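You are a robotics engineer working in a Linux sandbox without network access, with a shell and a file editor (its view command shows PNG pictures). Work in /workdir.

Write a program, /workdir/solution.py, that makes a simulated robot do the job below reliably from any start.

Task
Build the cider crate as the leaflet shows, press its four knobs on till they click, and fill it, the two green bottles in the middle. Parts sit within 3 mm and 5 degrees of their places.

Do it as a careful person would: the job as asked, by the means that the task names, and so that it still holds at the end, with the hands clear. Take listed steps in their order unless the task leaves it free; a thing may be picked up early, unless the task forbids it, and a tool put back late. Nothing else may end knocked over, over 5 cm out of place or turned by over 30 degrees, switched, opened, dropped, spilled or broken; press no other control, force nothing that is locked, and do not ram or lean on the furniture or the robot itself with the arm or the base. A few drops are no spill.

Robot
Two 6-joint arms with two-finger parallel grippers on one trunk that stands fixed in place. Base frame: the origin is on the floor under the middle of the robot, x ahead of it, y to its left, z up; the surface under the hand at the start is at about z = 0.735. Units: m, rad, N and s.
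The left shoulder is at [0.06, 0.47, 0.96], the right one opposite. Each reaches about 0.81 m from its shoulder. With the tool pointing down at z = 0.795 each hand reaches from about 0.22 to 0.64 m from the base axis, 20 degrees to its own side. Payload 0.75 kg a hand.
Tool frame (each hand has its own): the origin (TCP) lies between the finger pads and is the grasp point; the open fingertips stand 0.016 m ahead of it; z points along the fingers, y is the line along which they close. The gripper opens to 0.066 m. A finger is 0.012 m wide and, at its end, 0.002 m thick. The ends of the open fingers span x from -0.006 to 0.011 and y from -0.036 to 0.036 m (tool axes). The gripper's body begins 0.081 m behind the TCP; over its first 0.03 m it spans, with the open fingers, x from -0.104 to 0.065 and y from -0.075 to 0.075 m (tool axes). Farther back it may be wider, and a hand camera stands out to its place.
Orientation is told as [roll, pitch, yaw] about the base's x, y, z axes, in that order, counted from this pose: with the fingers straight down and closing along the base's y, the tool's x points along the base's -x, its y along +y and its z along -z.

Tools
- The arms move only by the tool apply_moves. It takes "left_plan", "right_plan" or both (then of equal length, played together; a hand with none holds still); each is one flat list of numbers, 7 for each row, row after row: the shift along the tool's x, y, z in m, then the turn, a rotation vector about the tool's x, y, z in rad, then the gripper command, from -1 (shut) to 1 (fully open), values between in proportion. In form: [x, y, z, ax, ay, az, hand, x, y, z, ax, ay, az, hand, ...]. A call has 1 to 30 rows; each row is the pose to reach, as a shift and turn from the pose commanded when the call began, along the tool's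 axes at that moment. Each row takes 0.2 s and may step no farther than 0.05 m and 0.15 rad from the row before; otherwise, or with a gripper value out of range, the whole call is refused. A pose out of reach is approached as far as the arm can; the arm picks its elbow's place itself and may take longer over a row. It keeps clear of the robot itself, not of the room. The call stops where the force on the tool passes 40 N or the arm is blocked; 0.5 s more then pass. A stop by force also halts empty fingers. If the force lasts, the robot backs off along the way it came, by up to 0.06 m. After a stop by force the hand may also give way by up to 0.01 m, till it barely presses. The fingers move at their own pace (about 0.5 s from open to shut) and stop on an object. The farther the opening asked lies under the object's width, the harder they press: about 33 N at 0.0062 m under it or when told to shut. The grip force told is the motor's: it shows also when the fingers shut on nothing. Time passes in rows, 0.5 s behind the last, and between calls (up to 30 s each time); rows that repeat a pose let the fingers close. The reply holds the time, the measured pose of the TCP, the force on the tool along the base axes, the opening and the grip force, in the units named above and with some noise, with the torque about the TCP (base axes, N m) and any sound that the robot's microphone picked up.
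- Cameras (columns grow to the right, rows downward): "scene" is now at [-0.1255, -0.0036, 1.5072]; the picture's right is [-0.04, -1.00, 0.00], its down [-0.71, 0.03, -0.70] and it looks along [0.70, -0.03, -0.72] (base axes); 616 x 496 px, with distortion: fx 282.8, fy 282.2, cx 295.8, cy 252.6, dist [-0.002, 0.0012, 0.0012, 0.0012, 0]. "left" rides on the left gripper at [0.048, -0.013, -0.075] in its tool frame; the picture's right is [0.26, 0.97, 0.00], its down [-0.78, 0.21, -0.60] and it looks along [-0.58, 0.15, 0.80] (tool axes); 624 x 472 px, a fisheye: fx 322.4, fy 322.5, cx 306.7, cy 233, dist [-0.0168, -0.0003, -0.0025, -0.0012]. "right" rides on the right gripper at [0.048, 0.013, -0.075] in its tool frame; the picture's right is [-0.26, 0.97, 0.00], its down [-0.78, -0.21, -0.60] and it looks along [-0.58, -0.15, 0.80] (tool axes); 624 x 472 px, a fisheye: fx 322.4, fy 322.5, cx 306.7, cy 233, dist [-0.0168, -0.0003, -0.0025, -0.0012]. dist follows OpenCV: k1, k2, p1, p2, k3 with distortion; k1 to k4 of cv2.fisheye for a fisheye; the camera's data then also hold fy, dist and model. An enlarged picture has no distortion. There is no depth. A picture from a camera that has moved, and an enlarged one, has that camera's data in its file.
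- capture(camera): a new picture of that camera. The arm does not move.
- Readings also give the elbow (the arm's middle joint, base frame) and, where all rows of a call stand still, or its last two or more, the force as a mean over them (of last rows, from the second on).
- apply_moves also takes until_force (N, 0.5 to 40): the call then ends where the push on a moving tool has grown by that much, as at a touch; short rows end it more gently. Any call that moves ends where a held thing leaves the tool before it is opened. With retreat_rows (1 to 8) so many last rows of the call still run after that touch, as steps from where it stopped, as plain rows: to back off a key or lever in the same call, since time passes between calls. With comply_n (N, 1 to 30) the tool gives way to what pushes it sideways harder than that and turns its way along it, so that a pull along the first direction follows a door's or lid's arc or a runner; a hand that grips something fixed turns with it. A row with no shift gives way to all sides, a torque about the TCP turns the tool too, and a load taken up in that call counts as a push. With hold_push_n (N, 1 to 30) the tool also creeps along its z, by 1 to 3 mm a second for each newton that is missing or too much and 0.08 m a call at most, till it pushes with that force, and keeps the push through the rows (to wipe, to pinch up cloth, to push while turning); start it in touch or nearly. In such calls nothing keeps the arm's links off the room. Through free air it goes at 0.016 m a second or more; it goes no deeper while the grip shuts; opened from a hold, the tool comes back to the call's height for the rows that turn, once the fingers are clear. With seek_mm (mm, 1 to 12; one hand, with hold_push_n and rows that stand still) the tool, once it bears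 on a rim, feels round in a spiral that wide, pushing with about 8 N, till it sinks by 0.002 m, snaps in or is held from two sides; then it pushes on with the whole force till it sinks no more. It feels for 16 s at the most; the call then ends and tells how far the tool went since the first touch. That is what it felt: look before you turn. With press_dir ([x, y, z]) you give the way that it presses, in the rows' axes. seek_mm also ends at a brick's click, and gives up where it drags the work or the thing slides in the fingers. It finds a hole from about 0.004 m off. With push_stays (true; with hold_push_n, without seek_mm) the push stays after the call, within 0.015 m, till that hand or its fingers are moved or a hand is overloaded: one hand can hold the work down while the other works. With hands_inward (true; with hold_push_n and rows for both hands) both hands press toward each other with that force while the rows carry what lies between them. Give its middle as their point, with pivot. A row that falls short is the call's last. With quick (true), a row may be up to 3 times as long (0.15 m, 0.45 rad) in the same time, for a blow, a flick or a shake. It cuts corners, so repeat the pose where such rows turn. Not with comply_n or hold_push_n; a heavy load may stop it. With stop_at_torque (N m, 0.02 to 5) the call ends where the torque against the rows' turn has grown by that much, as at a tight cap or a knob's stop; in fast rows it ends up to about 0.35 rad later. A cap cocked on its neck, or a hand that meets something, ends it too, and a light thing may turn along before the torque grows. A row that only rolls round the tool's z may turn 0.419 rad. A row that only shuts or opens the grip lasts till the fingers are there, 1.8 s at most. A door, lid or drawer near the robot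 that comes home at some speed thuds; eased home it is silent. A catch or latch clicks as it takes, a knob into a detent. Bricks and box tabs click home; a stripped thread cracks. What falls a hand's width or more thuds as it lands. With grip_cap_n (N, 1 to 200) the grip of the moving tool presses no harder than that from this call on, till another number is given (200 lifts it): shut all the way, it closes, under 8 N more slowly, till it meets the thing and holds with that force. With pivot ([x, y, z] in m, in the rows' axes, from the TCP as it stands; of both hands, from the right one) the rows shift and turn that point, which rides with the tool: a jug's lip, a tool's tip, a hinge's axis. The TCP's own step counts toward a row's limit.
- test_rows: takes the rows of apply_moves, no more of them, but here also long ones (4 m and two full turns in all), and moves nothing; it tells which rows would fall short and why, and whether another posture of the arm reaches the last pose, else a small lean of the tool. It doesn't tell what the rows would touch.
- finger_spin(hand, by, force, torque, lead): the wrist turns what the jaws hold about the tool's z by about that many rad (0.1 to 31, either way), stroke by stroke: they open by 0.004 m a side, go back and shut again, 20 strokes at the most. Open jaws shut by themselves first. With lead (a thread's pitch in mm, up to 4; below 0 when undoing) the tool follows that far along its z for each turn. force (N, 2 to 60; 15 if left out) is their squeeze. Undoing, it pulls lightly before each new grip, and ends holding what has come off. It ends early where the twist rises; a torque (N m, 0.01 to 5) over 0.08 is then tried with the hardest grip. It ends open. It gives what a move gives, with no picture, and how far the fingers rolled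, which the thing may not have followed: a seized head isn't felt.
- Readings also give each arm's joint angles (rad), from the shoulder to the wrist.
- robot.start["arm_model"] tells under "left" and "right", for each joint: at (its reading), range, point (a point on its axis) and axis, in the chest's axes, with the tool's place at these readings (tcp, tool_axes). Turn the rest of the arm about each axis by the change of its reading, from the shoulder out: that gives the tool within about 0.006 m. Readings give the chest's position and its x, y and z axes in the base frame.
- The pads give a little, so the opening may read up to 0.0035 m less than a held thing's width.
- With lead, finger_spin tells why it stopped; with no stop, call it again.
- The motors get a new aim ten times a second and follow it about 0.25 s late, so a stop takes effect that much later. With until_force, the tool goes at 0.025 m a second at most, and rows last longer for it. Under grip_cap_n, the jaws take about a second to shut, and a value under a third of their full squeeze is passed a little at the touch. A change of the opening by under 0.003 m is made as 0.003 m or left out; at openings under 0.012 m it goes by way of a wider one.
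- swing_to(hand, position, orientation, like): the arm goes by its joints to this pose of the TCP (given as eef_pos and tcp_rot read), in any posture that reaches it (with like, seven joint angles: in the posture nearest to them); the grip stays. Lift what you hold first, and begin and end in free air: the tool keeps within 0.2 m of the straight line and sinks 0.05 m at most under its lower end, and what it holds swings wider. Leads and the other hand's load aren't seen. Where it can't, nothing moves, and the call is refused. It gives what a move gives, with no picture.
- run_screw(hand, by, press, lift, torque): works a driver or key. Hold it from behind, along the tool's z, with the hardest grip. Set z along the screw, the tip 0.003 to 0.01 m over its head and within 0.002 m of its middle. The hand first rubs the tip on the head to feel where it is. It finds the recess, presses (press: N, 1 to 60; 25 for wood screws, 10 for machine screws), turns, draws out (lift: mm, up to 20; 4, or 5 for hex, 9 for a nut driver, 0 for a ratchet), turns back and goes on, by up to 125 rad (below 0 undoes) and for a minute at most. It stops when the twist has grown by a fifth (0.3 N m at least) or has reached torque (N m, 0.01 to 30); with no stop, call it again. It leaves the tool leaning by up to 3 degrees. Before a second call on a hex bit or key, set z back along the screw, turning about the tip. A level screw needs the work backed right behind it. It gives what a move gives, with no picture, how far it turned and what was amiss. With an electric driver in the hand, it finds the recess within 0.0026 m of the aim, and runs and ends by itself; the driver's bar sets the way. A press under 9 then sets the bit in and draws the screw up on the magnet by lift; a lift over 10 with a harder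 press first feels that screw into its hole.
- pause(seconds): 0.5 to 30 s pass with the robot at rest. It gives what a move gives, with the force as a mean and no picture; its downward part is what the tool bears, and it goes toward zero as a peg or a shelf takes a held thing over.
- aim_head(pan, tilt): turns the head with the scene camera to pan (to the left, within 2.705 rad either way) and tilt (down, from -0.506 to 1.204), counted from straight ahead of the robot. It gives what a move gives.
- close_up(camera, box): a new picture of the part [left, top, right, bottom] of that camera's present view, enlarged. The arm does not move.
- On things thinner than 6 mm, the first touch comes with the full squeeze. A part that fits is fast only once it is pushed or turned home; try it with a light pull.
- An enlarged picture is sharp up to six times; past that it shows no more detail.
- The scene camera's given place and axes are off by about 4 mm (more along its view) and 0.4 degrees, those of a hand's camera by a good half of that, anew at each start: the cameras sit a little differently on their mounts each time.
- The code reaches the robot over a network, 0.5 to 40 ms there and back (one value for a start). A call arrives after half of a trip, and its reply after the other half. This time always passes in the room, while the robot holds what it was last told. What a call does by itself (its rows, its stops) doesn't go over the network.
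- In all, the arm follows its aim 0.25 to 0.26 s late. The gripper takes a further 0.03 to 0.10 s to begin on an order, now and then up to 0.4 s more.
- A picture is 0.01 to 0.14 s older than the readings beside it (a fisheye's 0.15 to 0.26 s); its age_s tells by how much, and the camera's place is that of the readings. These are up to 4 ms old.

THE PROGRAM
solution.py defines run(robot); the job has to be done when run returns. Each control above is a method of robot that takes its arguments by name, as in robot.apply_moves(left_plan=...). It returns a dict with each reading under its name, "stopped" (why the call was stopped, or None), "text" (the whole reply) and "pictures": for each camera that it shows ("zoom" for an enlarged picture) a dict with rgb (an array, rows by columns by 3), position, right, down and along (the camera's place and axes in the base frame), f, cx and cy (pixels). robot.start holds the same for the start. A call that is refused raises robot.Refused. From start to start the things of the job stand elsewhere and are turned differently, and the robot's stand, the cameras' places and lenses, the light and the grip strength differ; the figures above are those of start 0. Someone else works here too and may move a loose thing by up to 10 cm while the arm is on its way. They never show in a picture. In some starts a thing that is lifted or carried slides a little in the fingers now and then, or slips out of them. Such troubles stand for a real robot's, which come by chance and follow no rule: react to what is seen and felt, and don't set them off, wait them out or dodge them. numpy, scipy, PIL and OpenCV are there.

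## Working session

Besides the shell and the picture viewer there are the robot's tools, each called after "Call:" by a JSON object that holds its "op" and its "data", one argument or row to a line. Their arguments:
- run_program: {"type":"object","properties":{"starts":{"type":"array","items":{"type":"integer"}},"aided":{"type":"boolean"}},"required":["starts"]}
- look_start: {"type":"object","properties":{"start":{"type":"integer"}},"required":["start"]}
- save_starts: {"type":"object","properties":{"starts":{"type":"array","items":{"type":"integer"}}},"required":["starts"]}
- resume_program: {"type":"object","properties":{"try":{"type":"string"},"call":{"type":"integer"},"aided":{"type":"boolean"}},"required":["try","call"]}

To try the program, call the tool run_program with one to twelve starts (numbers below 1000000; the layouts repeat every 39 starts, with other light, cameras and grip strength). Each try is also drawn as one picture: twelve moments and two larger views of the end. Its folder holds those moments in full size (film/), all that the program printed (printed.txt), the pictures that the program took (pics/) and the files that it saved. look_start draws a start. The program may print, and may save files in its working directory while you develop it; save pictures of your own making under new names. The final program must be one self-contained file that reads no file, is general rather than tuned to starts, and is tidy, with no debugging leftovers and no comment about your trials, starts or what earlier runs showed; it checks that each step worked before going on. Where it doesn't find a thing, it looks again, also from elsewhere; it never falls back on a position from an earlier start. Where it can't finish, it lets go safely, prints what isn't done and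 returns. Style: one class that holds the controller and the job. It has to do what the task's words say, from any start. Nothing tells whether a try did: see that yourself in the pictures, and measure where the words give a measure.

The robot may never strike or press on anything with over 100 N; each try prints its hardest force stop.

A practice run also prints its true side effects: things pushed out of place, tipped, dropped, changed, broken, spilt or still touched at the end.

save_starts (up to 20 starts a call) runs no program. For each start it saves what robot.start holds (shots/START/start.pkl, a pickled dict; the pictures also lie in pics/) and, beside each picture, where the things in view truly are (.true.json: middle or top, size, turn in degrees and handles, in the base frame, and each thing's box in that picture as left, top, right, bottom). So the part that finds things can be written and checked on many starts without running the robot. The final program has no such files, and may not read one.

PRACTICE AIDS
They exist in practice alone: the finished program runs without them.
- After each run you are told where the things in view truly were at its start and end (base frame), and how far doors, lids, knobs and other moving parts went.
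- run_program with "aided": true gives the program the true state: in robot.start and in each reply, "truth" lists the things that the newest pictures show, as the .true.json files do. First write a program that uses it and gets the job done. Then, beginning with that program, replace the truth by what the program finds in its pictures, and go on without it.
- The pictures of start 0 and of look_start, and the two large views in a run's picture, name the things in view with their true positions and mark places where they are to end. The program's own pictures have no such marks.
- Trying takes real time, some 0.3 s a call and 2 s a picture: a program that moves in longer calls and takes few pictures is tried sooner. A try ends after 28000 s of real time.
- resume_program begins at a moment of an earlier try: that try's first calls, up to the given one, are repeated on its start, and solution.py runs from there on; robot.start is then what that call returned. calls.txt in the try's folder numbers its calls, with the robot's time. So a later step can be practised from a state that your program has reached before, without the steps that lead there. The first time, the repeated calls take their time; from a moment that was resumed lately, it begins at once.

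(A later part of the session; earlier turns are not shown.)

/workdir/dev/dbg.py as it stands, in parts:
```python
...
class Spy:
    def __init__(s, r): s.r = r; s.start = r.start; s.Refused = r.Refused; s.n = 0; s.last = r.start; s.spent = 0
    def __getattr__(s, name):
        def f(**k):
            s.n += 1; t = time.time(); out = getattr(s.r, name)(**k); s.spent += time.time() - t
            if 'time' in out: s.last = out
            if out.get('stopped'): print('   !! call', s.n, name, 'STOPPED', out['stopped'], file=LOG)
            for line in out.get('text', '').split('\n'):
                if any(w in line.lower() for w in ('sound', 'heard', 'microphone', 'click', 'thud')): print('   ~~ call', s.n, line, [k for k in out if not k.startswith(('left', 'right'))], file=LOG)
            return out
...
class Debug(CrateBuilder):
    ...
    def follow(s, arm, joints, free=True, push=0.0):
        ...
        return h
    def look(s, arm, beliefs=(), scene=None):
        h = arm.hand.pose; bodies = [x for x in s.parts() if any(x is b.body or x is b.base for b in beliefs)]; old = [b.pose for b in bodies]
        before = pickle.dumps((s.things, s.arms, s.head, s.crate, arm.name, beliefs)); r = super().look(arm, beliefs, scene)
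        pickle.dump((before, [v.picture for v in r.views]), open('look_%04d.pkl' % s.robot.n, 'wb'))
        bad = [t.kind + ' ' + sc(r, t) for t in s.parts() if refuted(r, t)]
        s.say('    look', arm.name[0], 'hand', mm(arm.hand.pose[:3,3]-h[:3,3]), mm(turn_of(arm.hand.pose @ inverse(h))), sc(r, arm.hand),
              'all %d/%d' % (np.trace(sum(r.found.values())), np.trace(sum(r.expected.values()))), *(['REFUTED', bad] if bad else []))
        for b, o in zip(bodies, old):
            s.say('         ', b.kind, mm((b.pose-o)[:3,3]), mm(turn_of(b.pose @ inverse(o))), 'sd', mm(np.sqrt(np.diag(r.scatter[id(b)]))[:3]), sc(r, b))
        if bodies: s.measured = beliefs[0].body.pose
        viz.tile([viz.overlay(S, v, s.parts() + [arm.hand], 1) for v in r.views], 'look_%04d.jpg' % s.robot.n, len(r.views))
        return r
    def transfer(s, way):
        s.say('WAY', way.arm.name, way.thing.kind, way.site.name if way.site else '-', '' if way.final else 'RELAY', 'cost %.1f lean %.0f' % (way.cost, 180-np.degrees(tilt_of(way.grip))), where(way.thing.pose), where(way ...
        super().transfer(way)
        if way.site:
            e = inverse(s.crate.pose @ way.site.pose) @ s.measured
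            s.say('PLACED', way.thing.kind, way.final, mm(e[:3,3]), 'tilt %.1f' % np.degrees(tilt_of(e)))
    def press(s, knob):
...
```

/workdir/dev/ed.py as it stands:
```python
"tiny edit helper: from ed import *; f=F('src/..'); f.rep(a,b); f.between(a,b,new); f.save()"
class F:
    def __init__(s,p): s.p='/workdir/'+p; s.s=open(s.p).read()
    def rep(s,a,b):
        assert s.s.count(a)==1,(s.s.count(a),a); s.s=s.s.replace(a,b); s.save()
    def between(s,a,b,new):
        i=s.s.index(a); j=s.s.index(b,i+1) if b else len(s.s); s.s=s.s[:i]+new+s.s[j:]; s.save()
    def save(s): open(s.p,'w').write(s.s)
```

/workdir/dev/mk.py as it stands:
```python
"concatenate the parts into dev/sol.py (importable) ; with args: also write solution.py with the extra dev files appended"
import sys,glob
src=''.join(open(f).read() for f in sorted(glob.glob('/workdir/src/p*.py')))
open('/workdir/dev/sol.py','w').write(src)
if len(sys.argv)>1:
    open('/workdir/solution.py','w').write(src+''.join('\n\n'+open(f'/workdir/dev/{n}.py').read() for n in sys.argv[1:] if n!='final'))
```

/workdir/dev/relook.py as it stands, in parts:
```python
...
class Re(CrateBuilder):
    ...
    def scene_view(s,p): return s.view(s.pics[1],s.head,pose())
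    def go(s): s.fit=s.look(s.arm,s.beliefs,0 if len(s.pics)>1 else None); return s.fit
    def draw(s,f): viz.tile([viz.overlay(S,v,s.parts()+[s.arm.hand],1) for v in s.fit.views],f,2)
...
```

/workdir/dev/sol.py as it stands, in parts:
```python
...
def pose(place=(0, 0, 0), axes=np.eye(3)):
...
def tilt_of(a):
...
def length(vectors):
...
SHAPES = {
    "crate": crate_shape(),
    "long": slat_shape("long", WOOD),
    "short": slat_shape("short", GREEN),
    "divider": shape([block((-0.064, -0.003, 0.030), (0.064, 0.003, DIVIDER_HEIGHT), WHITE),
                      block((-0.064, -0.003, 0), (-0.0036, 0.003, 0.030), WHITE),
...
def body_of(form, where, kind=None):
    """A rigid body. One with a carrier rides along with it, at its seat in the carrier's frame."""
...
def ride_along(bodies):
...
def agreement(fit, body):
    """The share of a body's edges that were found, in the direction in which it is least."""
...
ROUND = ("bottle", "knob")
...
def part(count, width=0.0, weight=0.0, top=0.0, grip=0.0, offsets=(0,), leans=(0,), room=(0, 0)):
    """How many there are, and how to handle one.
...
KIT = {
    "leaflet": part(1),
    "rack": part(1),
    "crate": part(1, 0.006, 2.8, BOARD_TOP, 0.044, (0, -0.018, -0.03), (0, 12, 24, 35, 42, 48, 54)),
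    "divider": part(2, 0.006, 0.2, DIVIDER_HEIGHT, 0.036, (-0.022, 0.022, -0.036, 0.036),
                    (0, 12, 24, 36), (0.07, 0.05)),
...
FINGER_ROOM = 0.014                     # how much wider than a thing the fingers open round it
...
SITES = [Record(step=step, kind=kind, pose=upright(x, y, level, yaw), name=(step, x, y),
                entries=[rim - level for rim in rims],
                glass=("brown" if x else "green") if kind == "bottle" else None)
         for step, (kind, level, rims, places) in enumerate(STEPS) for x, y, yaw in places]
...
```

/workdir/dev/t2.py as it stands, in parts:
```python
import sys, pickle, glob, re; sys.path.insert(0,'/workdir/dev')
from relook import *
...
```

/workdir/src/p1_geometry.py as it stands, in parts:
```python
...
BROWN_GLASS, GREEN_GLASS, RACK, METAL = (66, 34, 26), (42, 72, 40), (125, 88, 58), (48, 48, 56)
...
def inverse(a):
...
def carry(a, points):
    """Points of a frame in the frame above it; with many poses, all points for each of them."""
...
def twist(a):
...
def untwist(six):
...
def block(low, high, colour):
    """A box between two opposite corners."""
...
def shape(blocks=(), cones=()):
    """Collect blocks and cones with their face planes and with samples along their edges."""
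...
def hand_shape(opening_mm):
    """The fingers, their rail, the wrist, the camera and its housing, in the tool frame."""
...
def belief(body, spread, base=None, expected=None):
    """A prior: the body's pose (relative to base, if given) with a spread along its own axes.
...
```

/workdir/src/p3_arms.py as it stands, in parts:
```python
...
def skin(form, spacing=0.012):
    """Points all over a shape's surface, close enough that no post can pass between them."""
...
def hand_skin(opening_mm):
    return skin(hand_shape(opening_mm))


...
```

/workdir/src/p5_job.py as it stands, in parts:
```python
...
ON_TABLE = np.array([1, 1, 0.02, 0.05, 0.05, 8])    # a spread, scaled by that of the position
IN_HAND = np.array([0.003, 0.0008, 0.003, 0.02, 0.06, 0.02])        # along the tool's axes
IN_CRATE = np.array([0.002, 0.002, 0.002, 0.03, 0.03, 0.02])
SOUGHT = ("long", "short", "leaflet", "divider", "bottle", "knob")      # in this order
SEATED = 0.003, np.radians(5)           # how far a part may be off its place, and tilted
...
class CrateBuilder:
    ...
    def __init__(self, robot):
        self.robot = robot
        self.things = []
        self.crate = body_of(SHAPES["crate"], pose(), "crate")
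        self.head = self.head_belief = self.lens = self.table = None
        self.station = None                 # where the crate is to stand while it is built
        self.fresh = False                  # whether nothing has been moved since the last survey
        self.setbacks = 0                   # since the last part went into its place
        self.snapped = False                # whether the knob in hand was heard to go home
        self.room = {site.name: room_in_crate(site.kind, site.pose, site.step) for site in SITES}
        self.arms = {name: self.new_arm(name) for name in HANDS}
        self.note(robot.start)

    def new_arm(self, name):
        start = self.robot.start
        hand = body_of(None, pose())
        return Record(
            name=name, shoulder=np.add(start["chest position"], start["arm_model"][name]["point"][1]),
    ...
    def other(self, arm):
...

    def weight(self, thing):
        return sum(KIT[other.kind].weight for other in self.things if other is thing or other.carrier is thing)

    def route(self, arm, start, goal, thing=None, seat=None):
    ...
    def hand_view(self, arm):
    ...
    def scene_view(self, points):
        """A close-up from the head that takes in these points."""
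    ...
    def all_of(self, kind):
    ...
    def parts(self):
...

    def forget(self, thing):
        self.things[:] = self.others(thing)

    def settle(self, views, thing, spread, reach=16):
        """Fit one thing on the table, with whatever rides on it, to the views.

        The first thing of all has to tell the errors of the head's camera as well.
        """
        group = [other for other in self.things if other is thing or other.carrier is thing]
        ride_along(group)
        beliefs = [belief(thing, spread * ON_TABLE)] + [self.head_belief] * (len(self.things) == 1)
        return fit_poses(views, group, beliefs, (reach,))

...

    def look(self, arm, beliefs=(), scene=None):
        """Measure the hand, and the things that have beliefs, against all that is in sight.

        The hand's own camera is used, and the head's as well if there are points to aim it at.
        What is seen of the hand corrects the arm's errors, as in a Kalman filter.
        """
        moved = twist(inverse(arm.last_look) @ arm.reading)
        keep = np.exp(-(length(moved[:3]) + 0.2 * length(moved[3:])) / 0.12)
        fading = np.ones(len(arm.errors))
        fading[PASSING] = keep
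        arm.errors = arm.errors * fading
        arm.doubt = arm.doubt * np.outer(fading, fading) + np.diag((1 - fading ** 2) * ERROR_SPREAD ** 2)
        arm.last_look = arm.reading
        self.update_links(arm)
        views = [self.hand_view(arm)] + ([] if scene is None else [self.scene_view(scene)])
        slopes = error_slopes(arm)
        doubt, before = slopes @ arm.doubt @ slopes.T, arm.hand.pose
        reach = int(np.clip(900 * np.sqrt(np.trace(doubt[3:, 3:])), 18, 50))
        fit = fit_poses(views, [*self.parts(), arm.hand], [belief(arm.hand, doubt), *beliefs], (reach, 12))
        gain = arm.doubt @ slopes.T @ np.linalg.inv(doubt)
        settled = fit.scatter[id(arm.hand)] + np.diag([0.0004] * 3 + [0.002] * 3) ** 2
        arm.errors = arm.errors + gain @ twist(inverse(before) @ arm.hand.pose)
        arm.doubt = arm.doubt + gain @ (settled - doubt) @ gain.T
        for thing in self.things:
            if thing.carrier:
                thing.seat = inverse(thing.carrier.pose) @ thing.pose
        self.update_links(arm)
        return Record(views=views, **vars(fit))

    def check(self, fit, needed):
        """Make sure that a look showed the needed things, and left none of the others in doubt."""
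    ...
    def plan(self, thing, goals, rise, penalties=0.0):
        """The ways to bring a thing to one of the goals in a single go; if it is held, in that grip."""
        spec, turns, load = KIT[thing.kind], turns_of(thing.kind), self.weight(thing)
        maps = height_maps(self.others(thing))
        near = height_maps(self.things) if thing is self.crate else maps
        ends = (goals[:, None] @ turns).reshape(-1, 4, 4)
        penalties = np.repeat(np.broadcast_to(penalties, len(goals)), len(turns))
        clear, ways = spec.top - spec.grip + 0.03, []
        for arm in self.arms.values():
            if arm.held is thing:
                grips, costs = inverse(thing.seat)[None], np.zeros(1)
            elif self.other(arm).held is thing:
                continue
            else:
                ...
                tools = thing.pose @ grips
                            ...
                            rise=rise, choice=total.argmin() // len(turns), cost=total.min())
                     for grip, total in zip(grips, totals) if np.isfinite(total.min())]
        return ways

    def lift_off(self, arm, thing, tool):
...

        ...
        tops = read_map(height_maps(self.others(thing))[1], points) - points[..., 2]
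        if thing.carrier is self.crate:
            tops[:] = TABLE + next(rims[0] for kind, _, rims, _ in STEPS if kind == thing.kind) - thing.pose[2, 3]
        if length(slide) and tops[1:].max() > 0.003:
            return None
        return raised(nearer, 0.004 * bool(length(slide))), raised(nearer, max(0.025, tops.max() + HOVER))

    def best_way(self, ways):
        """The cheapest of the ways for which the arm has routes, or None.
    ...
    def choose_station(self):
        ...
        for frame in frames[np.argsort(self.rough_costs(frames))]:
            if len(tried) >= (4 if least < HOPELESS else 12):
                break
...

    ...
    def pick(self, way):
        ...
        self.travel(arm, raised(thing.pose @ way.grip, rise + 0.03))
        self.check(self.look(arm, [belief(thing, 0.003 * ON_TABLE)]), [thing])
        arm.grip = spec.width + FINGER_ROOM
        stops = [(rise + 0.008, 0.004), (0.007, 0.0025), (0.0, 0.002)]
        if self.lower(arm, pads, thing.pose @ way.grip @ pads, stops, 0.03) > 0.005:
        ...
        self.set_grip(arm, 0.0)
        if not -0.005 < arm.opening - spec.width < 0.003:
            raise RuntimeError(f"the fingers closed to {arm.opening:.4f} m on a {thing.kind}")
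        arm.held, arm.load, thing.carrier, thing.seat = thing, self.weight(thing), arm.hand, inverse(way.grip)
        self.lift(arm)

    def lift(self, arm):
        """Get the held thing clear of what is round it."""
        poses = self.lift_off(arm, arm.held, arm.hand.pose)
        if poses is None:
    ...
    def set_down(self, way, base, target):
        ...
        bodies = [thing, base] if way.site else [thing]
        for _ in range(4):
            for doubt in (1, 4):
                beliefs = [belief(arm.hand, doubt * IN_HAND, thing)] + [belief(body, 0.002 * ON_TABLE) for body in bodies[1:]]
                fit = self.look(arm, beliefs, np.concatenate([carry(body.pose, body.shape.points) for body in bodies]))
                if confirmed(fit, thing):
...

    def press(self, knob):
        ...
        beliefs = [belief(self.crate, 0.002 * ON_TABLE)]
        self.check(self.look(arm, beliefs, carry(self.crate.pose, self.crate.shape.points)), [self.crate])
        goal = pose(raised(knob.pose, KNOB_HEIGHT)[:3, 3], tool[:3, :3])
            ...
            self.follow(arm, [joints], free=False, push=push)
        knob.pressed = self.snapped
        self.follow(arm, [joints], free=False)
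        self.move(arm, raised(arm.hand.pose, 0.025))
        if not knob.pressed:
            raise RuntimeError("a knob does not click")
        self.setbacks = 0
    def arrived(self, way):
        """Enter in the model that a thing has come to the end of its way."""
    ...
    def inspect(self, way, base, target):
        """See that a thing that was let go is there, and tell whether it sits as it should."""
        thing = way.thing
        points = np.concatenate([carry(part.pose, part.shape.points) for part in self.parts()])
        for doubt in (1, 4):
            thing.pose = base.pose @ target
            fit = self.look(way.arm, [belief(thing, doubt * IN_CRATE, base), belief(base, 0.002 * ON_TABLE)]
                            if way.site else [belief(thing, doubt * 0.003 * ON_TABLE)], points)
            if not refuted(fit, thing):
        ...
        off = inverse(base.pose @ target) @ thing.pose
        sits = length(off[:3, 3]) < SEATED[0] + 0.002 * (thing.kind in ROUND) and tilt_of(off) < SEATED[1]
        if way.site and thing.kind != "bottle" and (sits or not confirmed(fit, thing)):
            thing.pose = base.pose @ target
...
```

```bash
cd /workdir; cp -r src dev/src_bak_3; cat > dev/ed1.py <<'E'
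import sys; sys.path.insert(0,'/workdir/dev')
from ed import *
f=F('src/p3_arms.py')
f.rep('''    return skin(hand_shape(opening_mm))
''','''    """Points on the hand, and across the root of the fingers, where no post can enter."""
    root = shape([block((-0.02, -0.02, -0.062), (0.026, 0.02, -0.06), METAL)])
    return np.vstack([skin(hand_shape(opening_mm)), skin(root)])
''')
f=F('src/p5_job.py')
f.rep('''        self.check(self.look(arm, [belief(thing, 0.003 * ON_TABLE)]), [thing])
        arm.grip = spec.width + FINGER_ROOM
''','''        if thing.carrier is self.crate:
            beliefs = [belief(thing, 0.5 * IN_CRATE, self.crate), belief(self.crate, 0.002 * ON_TABLE)]
            self.check(self.look(arm, beliefs, self.all_points()), [self.crate])
        else:
            self.check(self.look(arm, [belief(thing, 0.003 * ON_TABLE)]), [thing])
        arm.grip = spec.width + FINGER_ROOM
''')
f.rep('''        if not -0.005 < arm.opening - spec.width < 0.003:
            raise RuntimeError(f"the fingers closed to {arm.opening:.4f} m on a {thing.kind}")
        arm.held, arm.load, thing.carrier, thing.seat = thing, self.weight(thing), arm.hand, inverse(way.grip)
''','''        if not -0.005 < arm.opening - spec.width < 0.003:
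            if thing is not self.crate and self.setbacks > 1:
                self.forget(thing)
            raise RuntimeError(f"the fingers closed to {arm.opening:.4f} m on a {thing.kind}")
        off = twist(inverse(thing.pose @ way.grip) @ arm.hand.pose) * ALONG_PADS
        thing.carrier, thing.seat = arm.hand, inverse(way.grip @ untwist(off))
        arm.held, arm.load = thing, self.weight(thing)
''')
f.rep('''IN_HAND = np.array([0.003, 0.0008, 0.003, 0.02, 0.06, 0.02])        # along the tool's axes
''','''IN_HAND = np.array([0.002, 0.0008, 0.002, 0.01, 0.012, 0.01])       # along the tool's axes
ALONG_PADS = np.array([1, 0, 1, 0, 1, 0])           # the errors that shutting fingers leave as they are
''')
f.rep('''            for doubt in (1, 4):
                beliefs = [belief(arm.hand, doubt * IN_HAND, thing)]''','''            for doubt in (1, 3, 10):
                beliefs = [belief(arm.hand, doubt * IN_HAND, thing)]''')
f.rep('''    def forget(self, thing):
''','''    def all_points(self):
        """Points all over the crate and what is built on it."""
        return np.concatenate([carry(thing.pose, thing.shape.points) for thing in self.things
                               if self.crate in (thing, thing.carrier)])

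    def forget(self, thing):
''')
E
python dev/ed1.py; grep -n "Record" src/p1_geometry.py | head -3; python - <<'E'
import pickle,json
print(open('/workdir/shots/5/pics/000_scene.true.json').read()[:900] if __import__('os').path.exists('/workdir/shots/5/pics/000_scene.true.json') else __import__('os').listdir('/workdir/shots/5'))
E
```

```text
11:from types import SimpleNamespace as Record
168:    return Record(normals=np.reshape(normals, (-1, 6, 3)), offsets=np.reshape(offsets, (-1, 6)),
243:    return Record(kind=kind, shape=form, pose=where, carrier=None, seat=None,
{"time_s": 0.0, "things": [{"name": "crate floor", "centre": [0.532, -0.004, 0.785], "size": [0.25, 0.18, 0.1], "yaw": -92.0, "tilt": 0, "foot_top_z": [0.735, 0.835], "box": [262, 260, 334, 314]}, {"name": "short slat", "centre": [0.564, 0.469, 0.744], "size": [0.178, 0.022, 0.018], "yaw": -147.0, "tilt": 0, "foot_top_z": [0.735, 0.753], "box": [171, 272, 186, 300]}, {"name": "long slat", "centre": [0.331, 0.321, 0.744], "size": [0.246, 0.022, 0.018], "yaw": 88.0, "tilt": 0, "foot_top_z": [0.735, 0.753], "box": [158, 330, 237, 344]}, {"name": "short slat", "centre": [0.561, 0.232, 0.744], "size": [0.178, 0.022, 0.018], "yaw": -155.0, "tilt": 0, "foot_top_z": [0.735, 0.753], "box": [230, 267, 248, 304]}, {"name": "long slat", "centre": [0.429, 0.272, 0.744], "size": [0.246, 0.022, 0.018], "yaw": -87.0, "tilt": 0, "foot_top_z": [0.735, 0.753], "box": [183, 308, 256, 318]}, {"name": "short 
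```

```bash
cd /workdir; cat > dev/ed1.py <<'E'
import sys; sys.path.insert(0,'/workdir/dev')
from ed import *
f=F('src/p5_job.py')
f.rep('''    def all_points(self):
        """Points all over the crate and what is built on it."""
        return np.concatenate([carry(thing.pose, thing.shape.points) for thing in self.things
                               if self.crate in (thing, thing.carrier)])

''','')
f.rep('''    def weight(self, thing):
        return sum(KIT[other.kind].weight for other in self.things if other is thing or other.carrier is thing)
''','''    def with_riders(self, thing):
        return [other for other in self.things if other is thing or other.carrier is thing]

    def weight(self, thing):
        return sum(KIT[other.kind].weight for other in self.with_riders(thing))
''')
f.rep('''        group = [other for other in self.things if other is thing or other.carrier is thing]
        ride_along(group)
''','''        group = self.with_riders(thing)
        ride_along(group)
''')
f.rep("self.all_points())","self.with_riders(self.crate))")
f.rep('''    def look(self, arm, beliefs=(), scene=None):''','''    def look(self, arm, beliefs=(), scene=()):''')
f.rep("if there are points to aim it at.","if there are things to aim it at.")
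f.rep('''        views = [self.hand_view(arm)] + ([] if scene is None else [self.scene_view(scene)])
''','''        views = [self.hand_view(arm)]
        if scene:
            views.append(self.scene_view(np.vstack([carry(body.pose, body.shape.points) for body in scene])))
''')
f.rep('''self.look(arm, beliefs, np.concatenate([carry(body.pose, body.shape.points) for body in bodies]))''','''self.look(arm, beliefs, bodies)''')
f.rep('''self.look(arm, beliefs, carry(self.crate.pose, self.crate.shape.points))''','''self.look(arm, beliefs, [self.crate])''')
f.rep('''        points = np.concatenate([carry(part.pose, part.shape.points) for part in self.parts()])
''','')
f.rep('''0.003 * ON_TABLE)], points)''','''0.003 * ON_TABLE)], self.parts())''')
f=F('dev/dbg.py')
f.rep("def look(s, arm, beliefs=(), scene=None):","def look(s, arm, beliefs=(), scene=()):")
f.rep("            if 'time' in out: s.last = out\n","            if 'time' in out: s.last = out\n            if out.get('truth') and name in ('capture', 'close_up'): s.truth += out['truth']['things'] if isinstance(out['truth'], dict) else out['truth']\n")
f.rep("s.spent = 0","s.spent = 0; s.truth = []")
f.rep("r = super().look(arm, beliefs, scene)\n","s.robot.truth = []; r = super().look(arm, beliefs, scene)\n        if s.robot.truth: pickle.dump(s.robot.truth, open('truth_%04d.pkl' % s.robot.n, 'wb'))\n")
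f=F('dev/relook.py')
f.rep("0 if len(s.pics)>1 else None","[s.crate] if len(s.pics)>1 else ()")
E
python dev/ed1.py; python dev/mk.py; cat > dev/t3.py <<'E'
import sys, pickle, glob, re; sys.path.insert(0,'/workdir/dev')
from relook import *
def sc(r, t): return '%d/%d %.2f' % (np.trace(r.found[id(t)]), np.trace(r.expected[id(t)]), agreement(r, t))
for run in sys.argv[1:]:
  for l in open(f'runs/{run}/log.txt'):
    if 'PLACED knob' in l:
        f=f'runs/{run}/look_{int(re.match(r".(\d+)",l)[1]):04d}.pkl'
        b=Re(f); t=b.beliefs[0].body; r=b.go(); out=sc(r,t)
        sites=[s for s in SITES if s.kind=='knob' and all(length((k.pose-b.crate.pose@s.pose)[:3,3])>.02 for k in b.all_of('knob'))]
        neg=[]
        for s in sites[:2]:
            b=Re(f); t=body_of(SHAPES['knob'],b.crate.pose@s.pose,'knob'); b.things.append(t); b.beliefs=[belief(t,IN_CRATE,b.crate),b.beliefs[1]]
            neg.append(sc(b.go(),t))
        print(run[-8:],f[-8:-4],out,'   absent:',neg)
E
OMP_NUM_THREADS=1 python dev/t3.py 027_start1 027_start5 027_start16 027_start34
```

```text
7_start1 0440 41/61 0.61    absent: ['11/21 0.50', '16/32 0.35']
7_start1 0479 18/46 0.40    absent: ['19/34 0.39', '0/0 1.00']
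7_start1 0522 53/77 0.63    absent: ['15/31 0.34']
7_start1 0557 36/65 0.45    absent: []
7_start5 0641 36/55 0.54    absent: ['13/27 0.46', '26/37 0.58']
7_start5 0708 55/78 0.62    absent: ['14/34 0.36', '23/37 0.50']
7_start5 0747 26/42 0.51    absent: ['15/72 0.19']
7_start5 0782 43/72 0.51    absent: []
_start16 0434 37/62 0.49    absent: ['12/56 0.22', '4/28 0.26']
_start34 0482 37/67 0.48    absent: ['12/30 0.44', '4/14 0.39']
```

```bash
cd /workdir; cat > dev/ed1.py <<'E'
import sys; sys.path.insert(0,'/workdir/dev')
from ed import *
f=F('src/p5_job.py')
f.rep('''        self.fresh = False
        fit, sits = self.inspect(way, base, target)
        way.final &= sits or thing.moves > 3
        self.arrived(way)
        if way.final:
            self.setbacks = 0
        self.check(fit, [])
''','''        self.fresh = False
        if thing.kind == "knob" and way.site:       # it shows too faintly there; its click is its check
            self.arrived(way)
            return
        fit, sits = self.inspect(way, base, target)
        way.final &= sits or thing.moves > 3
        self.arrived(way)
        if way.final:
            self.setbacks = 0
        self.check(fit, [])
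''')
f.rep('''        knob.pressed = self.snapped
        self.follow(arm, [joints], free=False)
''','''        knob.pressed = self.snapped
        if not knob.pressed and (arm.hand.pose @ tips - goal)[2, 3] < -0.007 and self.setbacks > 1:
            self.forget(knob)
        self.follow(arm, [joints], free=False)
''')
f.rep('''        sits = length(off[:3, 3]) < SEATED[0] + 0.002 * (thing.kind in ROUND) and tilt_of(off) < SEATED[1]
''','''        sits = length(off[:3, 3]) < SEATED[0] + 0.002 * (thing.kind == "bottle") and tilt_of(off) < SEATED[1]
''')
f.rep('''        for _ in range(4):
            for doubt in (1, 3, 10):
''','''        for attempt in range(4):
            for doubt in (1, 3, 10)[attempt > 0:]:
''')
f=F('dev/dbg.py')
f.rep("            e = inverse(s.crate.pose @ way.site.pose) @ s.measured\n","            e = inverse(s.crate.pose @ way.site.pose) @ (way.thing.pose if way.thing.kind == 'knob' else s.measured)\n")
E
python dev/ed1.py; python dev/mk.py; python dev/mk.py dbg x3; (OMP_NUM_THREADS=1 timeout 550 python dev/kin.py 0 1 2 3 4 5 6 7 8 9 10 11 12 13 14 15 16 17 18 19 2>&1 | cut -c1-200 > v/k1.txt &  OMP_NUM_THREADS=1 timeout 550 python dev/kin.py 20 21 22 23 24 25 26 27 28 29 30 31 32 33 34 35 36 37 38 2>&1 | cut -c1-200 > v/k2.txt; wait); wc -l v/k1.txt v/k2.txt; head -12 v/k1.txt
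```

```text
  35 v/k1.txt
  30 v/k2.txt
  65 total
0 19s 27 worst 4.4 {(0.348 0.020 0)=30 4s} {(0.312 0.020 90)=1633 2s} {(0.348 -0.016 0)=1717 1s} {(0.384 0.020 15)=632 4s} LONG>0:3.2(0.276 -0.002 -89)(0.390 -0.525 180) LONG>20:3.5(0.373 0.043 -86)(0
1 20s 27 worst 3.8 {(0.348 0.020 0)=30 3s} {(0.330 0.020 90)=1719 2s} {(0.384 0.020 15)=631 4s} {(0.348 0.056 0)=632 4s} LONG>0:3.0(0.296 -0.007 -80)(0.390 -0.450 -90) LONG>20:3.6(0.365 0.041 -93)(0.5
2 17s 29 worst 10.5 {(0.330 -0.034 90)=1329 2s} {(0.330 0.002 90)=53 4s} {(0.366 -0.052 0)=1716 2s} {(0.366 -0.016 105)=1716 1s} LONG<0:4.1(0.304 -0.001 -90)(0.390 0.475 -0) LONG>0:3.8(0.348 -0.012 -8
3 18s 27 worst 4.3 {(0.348 0.020 0)=30 3s} {(0.312 0.020 90)=1733 2s} {(0.348 0.056 0)=431 4s} {(0.348 0.020 90)=1719 1s} LONG>0:3.2(0.271 -0.005 -80)(0.440 -0.550 -150) LONG>10:3.4(0.340 0.013 -86)(0
4 24s 30 worst 5.7 {(0.348 0.074 0)=48 5s} {(0.348 0.110 0)=53 6s} {(0.384 0.092 0)=151 5s} {(0.492 -0.502 165)=2000 0s} LONG<0:3.0(0.339 0.142 -88)(0.415 0.400 -90) LONG>10:3.4(0.279 0.060 -92)(0.440
Traceback (most recent call last):
  File "/workdir/dev/kin.py", line 33, in <module>
    while b.open_sites() and k<45: b.advance(); k+=1
                                   ~~~~~~~~~^^
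  File "/workdir/dev/sol.py", line 1875, in advance
    self.choose_station()
    ~~~~~~~~~~~~~~~~~~~^^
```

```bash
cd /workdir; cat v/k1.txt v/k2.txt | grep -vE '^\s+(File|~|while|self|total|way|return)' | cut -c1-150; cat dev/kin.py
```

```text
0 19s 27 worst 4.4 {(0.348 0.020 0)=30 4s} {(0.312 0.020 90)=1633 2s} {(0.348 -0.016 0)=1717 1s} {(0.384 0.020 15)=632 4s} LONG>0:3.2(0.276 -0.002 -89
1 20s 27 worst 3.8 {(0.348 0.020 0)=30 3s} {(0.330 0.020 90)=1719 2s} {(0.384 0.020 15)=631 4s} {(0.348 0.056 0)=632 4s} LONG>0:3.0(0.296 -0.007 -80)(
2 17s 29 worst 10.5 {(0.330 -0.034 90)=1329 2s} {(0.330 0.002 90)=53 4s} {(0.366 -0.052 0)=1716 2s} {(0.366 -0.016 105)=1716 1s} LONG<0:4.1(0.304 -0.0
3 18s 27 worst 4.3 {(0.348 0.020 0)=30 3s} {(0.312 0.020 90)=1733 2s} {(0.348 0.056 0)=431 4s} {(0.348 0.020 90)=1719 1s} LONG>0:3.2(0.271 -0.005 -80)
4 24s 30 worst 5.7 {(0.348 0.074 0)=48 5s} {(0.348 0.110 0)=53 6s} {(0.384 0.092 0)=151 5s} {(0.492 -0.502 165)=2000 0s} LONG<0:3.0(0.339 0.142 -88)(0
Traceback (most recent call last):
ValueError: zero-size array to reduction operation minimum which has no identity
Traceback (most recent call last):
ValueError: zero-size array to reduction operation minimum which has no identity
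"planner on a layout, with perfect arms and no vision"
import sys,pickle,time; sys.path[:0]=['/workdir/dev']
from sol import *
def w(T): return '(%.3f %.3f %.0f)'%(*T[:2,3],np.degrees(yaw_of(T)))
class Kin(CrateBuilder):
    def __init__(s,n):
        st=pickle.load(open(f'/workdir/shots/{n}/start.pkl','rb')); super().__init__(Record(start=st)); s.log=[]
        L,table=pickle.load(open(f'/workdir/lay/{n}.pkl','rb')); s.table=table.astype(np.float32)
        for k,g,P in L:
            o=body_of(SHAPES[g or k],P,k); o.glass=g
            s.things.append(o)
        s.crate=s.all_of('crate')[0]; rng=np.random.default_rng(n)
        for a in s.arms.values(): s.follow(a,[joints_for(a,s.rest_pose(a))])
    def follow(s,arm,joints,free=True,push=0):
        arm.joints=np.array(joints[-1]); arm.opening=KIT[arm.held.kind].width if arm.held else arm.grip; arm.reading=link_poses(arm,arm.joints)[2]; s.update_links(arm)
    def lower(s,arm,frame,goal,stops,span): s.follow(arm,[joints_for(arm,goal@inverse(frame))]); return 0
    def set_grip(s,arm,o): arm.grip=o; arm.opening=o or s.way.spec.width
    def press(s,knob): knob.pressed=True
    def rehearse(s,st,lim):
        t=time.time(); r=super().rehearse(st,lim); s.log.append('{%s=%.0f %.0fs}'%(w(st),r,time.time()-t)); return r
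    def look(s,arm,beliefs=(),scene=None): return Record(found={id(t):99*np.eye(3) for t in s.things},expected={id(t):99*np.eye(3) for t in s.things})
    def inspect(s,way,base,target): return s.look(way.arm),True
    def pick(s,way):
        s.way=way; lean=np.degrees(np.pi-tilt_of(way.grip)); a=way.arm
        far=max(length(wrist_of(a,T)) for T in (raised(way.thing.pose@way.grip,.03),raised(way.goal@way.grip,way.rise)))
        tag=(way.thing.kind[:2] if way.final else '@'*bool(way.site)+way.thing.kind.upper())
        s.log.append('%s%s%.0f:%.1f'%(tag,'<>'[a.name=='right'],lean,way.cost)+('' if way.site else w(way.thing.pose)+w(way.goal))+('!%.3f'%far if far>.583 else '')+('~slide' if burden(a,way.thing.pose@way.grip,s.weight(way.thing))>TOP_BURDEN else ''))
        s.worst=max(getattr(s,'worst',0),way.cost); super().pick(way)
if __name__=='__main__':
  for n in map(int,sys.argv[1:]):
    t=time.time(); b=Kin(n); k=0
    try:
        while b.open_sites() and k<45: b.advance(); k+=1
    except RuntimeError as e: b.log.append('FAIL '+str(e)+' '+str(b.open_sites()[0].kind))
    print(n,'%.0fs'%(time.time()-t),k,'worst %.1f'%getattr(b,'worst',0),' '.join(b.log),flush=True)
```

```bash
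cd /workdir; sed -i 's/for grip, total in zip(grips, totals) if np.isfinite(total.min())\]/for grip, total in zip(grips, totals) if np.isfinite(total).any()]/' src/p5_job.py; python dev/mk.py; python dev/mk.py dbg x3; cat > dev/kall <<'E'
#!/bin/bash
cd /workdir; export OMP_NUM_THREADS=1
python dev/kin.py $(seq 0 2 38) > v/k1.txt 2>&1 & python dev/kin.py $(seq 1 2 37) > v/k2.txt 2>&1; wait
cat v/k1.txt v/k2.txt | sort -n | python -c "
import sys,re
for l in sys.stdin:
    p=l.split(); print(' '.join(p[:5]), re.findall(r'\)=(\d+)',l), 'FAIL'+l.split('FAIL')[1].strip() if 'FAIL' in l else '', 'slide'*l.count('slide'), '@'*l.count('@'))
"
E
chmod +x dev/kall; timeout 575 dev/kall
```

```text
0 18s 27 worst 4.4 ['30', '1633', '1717', '632']   
1 20s 27 worst 3.8 ['30', '1719', '631', '632']   
2 17s 29 worst 10.5 ['1329', '53', '1716', '1716']   
3 18s 27 worst 4.3 ['30', '1733', '431', '1719']   
4 26s 30 worst 5.7 ['48', '53', '151', '2000']  slideslide @@
5 21s 27 worst 5.3 ['41', '1722', '46', '1718']  slideslide 
6 17s 27 worst 4.8 ['33', '1234', '1716', '1736']  slide 
7 21s 29 worst 3.4 ['35', '437', '336', '2000']   @@
8 15s 29 worst 3.6 ['37', '2000', '1238', '2000']  slide @@
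9 21s 32 worst 5.4 ['1719', '1337', '49', '1718']  slide 
10 13s 28 worst 6.5 ['2000', '2000', '2000', '2000', '2000', '2000', '2000', '2000', '2000', '2000', '44']  slideslide 
11 28s 29 worst 6.3 ['40', '46', '45', '340']  slide @@
12 22s 27 worst 4.4 ['57', '36', '1715', '39']  slide 
13 22s 28 worst 5.0 ['45', '145', '2000', '1146']  slide 
14 22s 28 worst 3.9 ['37', '338', '338', '2000']   @
15 23s 27 worst 7.6 ['1721', '40', '1142', '1142']  slide 
16 21s 30 worst 4.0 ['42', '444', '2000', '2000']  slide @@@
17 27s 30 worst 5.7 ['2000', '45', '45', '45']   
18 24s 31 worst 9.9 ['1715', '1714', '1715', '1715', '47']  slide 
19 18s 29 worst 7.2 ['1715', '1715', '37', '1715']   
20 27s 28 worst 8.2 ['45', '1148', '46', '49']  slide 
21 26s 29 worst 4.1 ['33', '335', '833', '634']   @@
22 35s 30 worst 7.6 ['56', '357', '63', '62']  slideslideslide @
23 23s 30 worst 6.1 ['48', '148', '2000', '2000']  slide @@@
24 25s 28 worst 5.2 ['63', '1718', '47', '1726']  slide 
25 33s 27 worst 7.3 ['49', '50', '52', '151']  slideslideslide 
26 29s 29 worst 3.5 ['38', '140', '441', '2000']   @@
27 23s 29 worst 10.7 ['52', '1718', '1718', '1719']  slideslide 
28 27s 27 worst 5.6 ['55', '38', '139', '1718']  slide 
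29 24s 27 worst 4.6 ['50', '36', '2000', '1436']  slide 
30 27s 30 worst 4.3 ['42', '146', '2000', '2000']  slide @@@
31 23s 27 worst 4.6 ['35', '1716', '1236', '1716']   
32 24s 27 worst 5.3 ['1719', '39', '39', '1720']  slide 
33 25s 30 worst 7.8 ['52', '52', '2000', '2000']  slide @@
34 31s 29 worst 9.2 ['57', '59', '159', '2000']  slideslide @@
35 29s 29 worst 5.8 ['50', '55', '150', '2000']  slideslide @@
36 29s 27 worst 3.7 ['33', '135', '334', '534']   
37 25s 28 worst 9.3 ['55', '1722', '555', '1724']  slideslide 
38 26s 27 worst 4.6 ['52', '36', '1715', '137']  slide 
```

```bash
cd /workdir; df -h . | tail -1; du -sh runs/027_start1 runs/027_start1/pics runs; sed -i 's/if len(tried) >= (4 if least < HOPELESS else 12):/if len(tried) >= (4 if least < HOPELESS else 30):/' src/p5_job.py; python dev/mk.py; python dev/mk.py dbg x3
```

```text
/dev/vda        252G  5.3G   76G   7% /
294M	runs/027_start1
3.4G	runs
```

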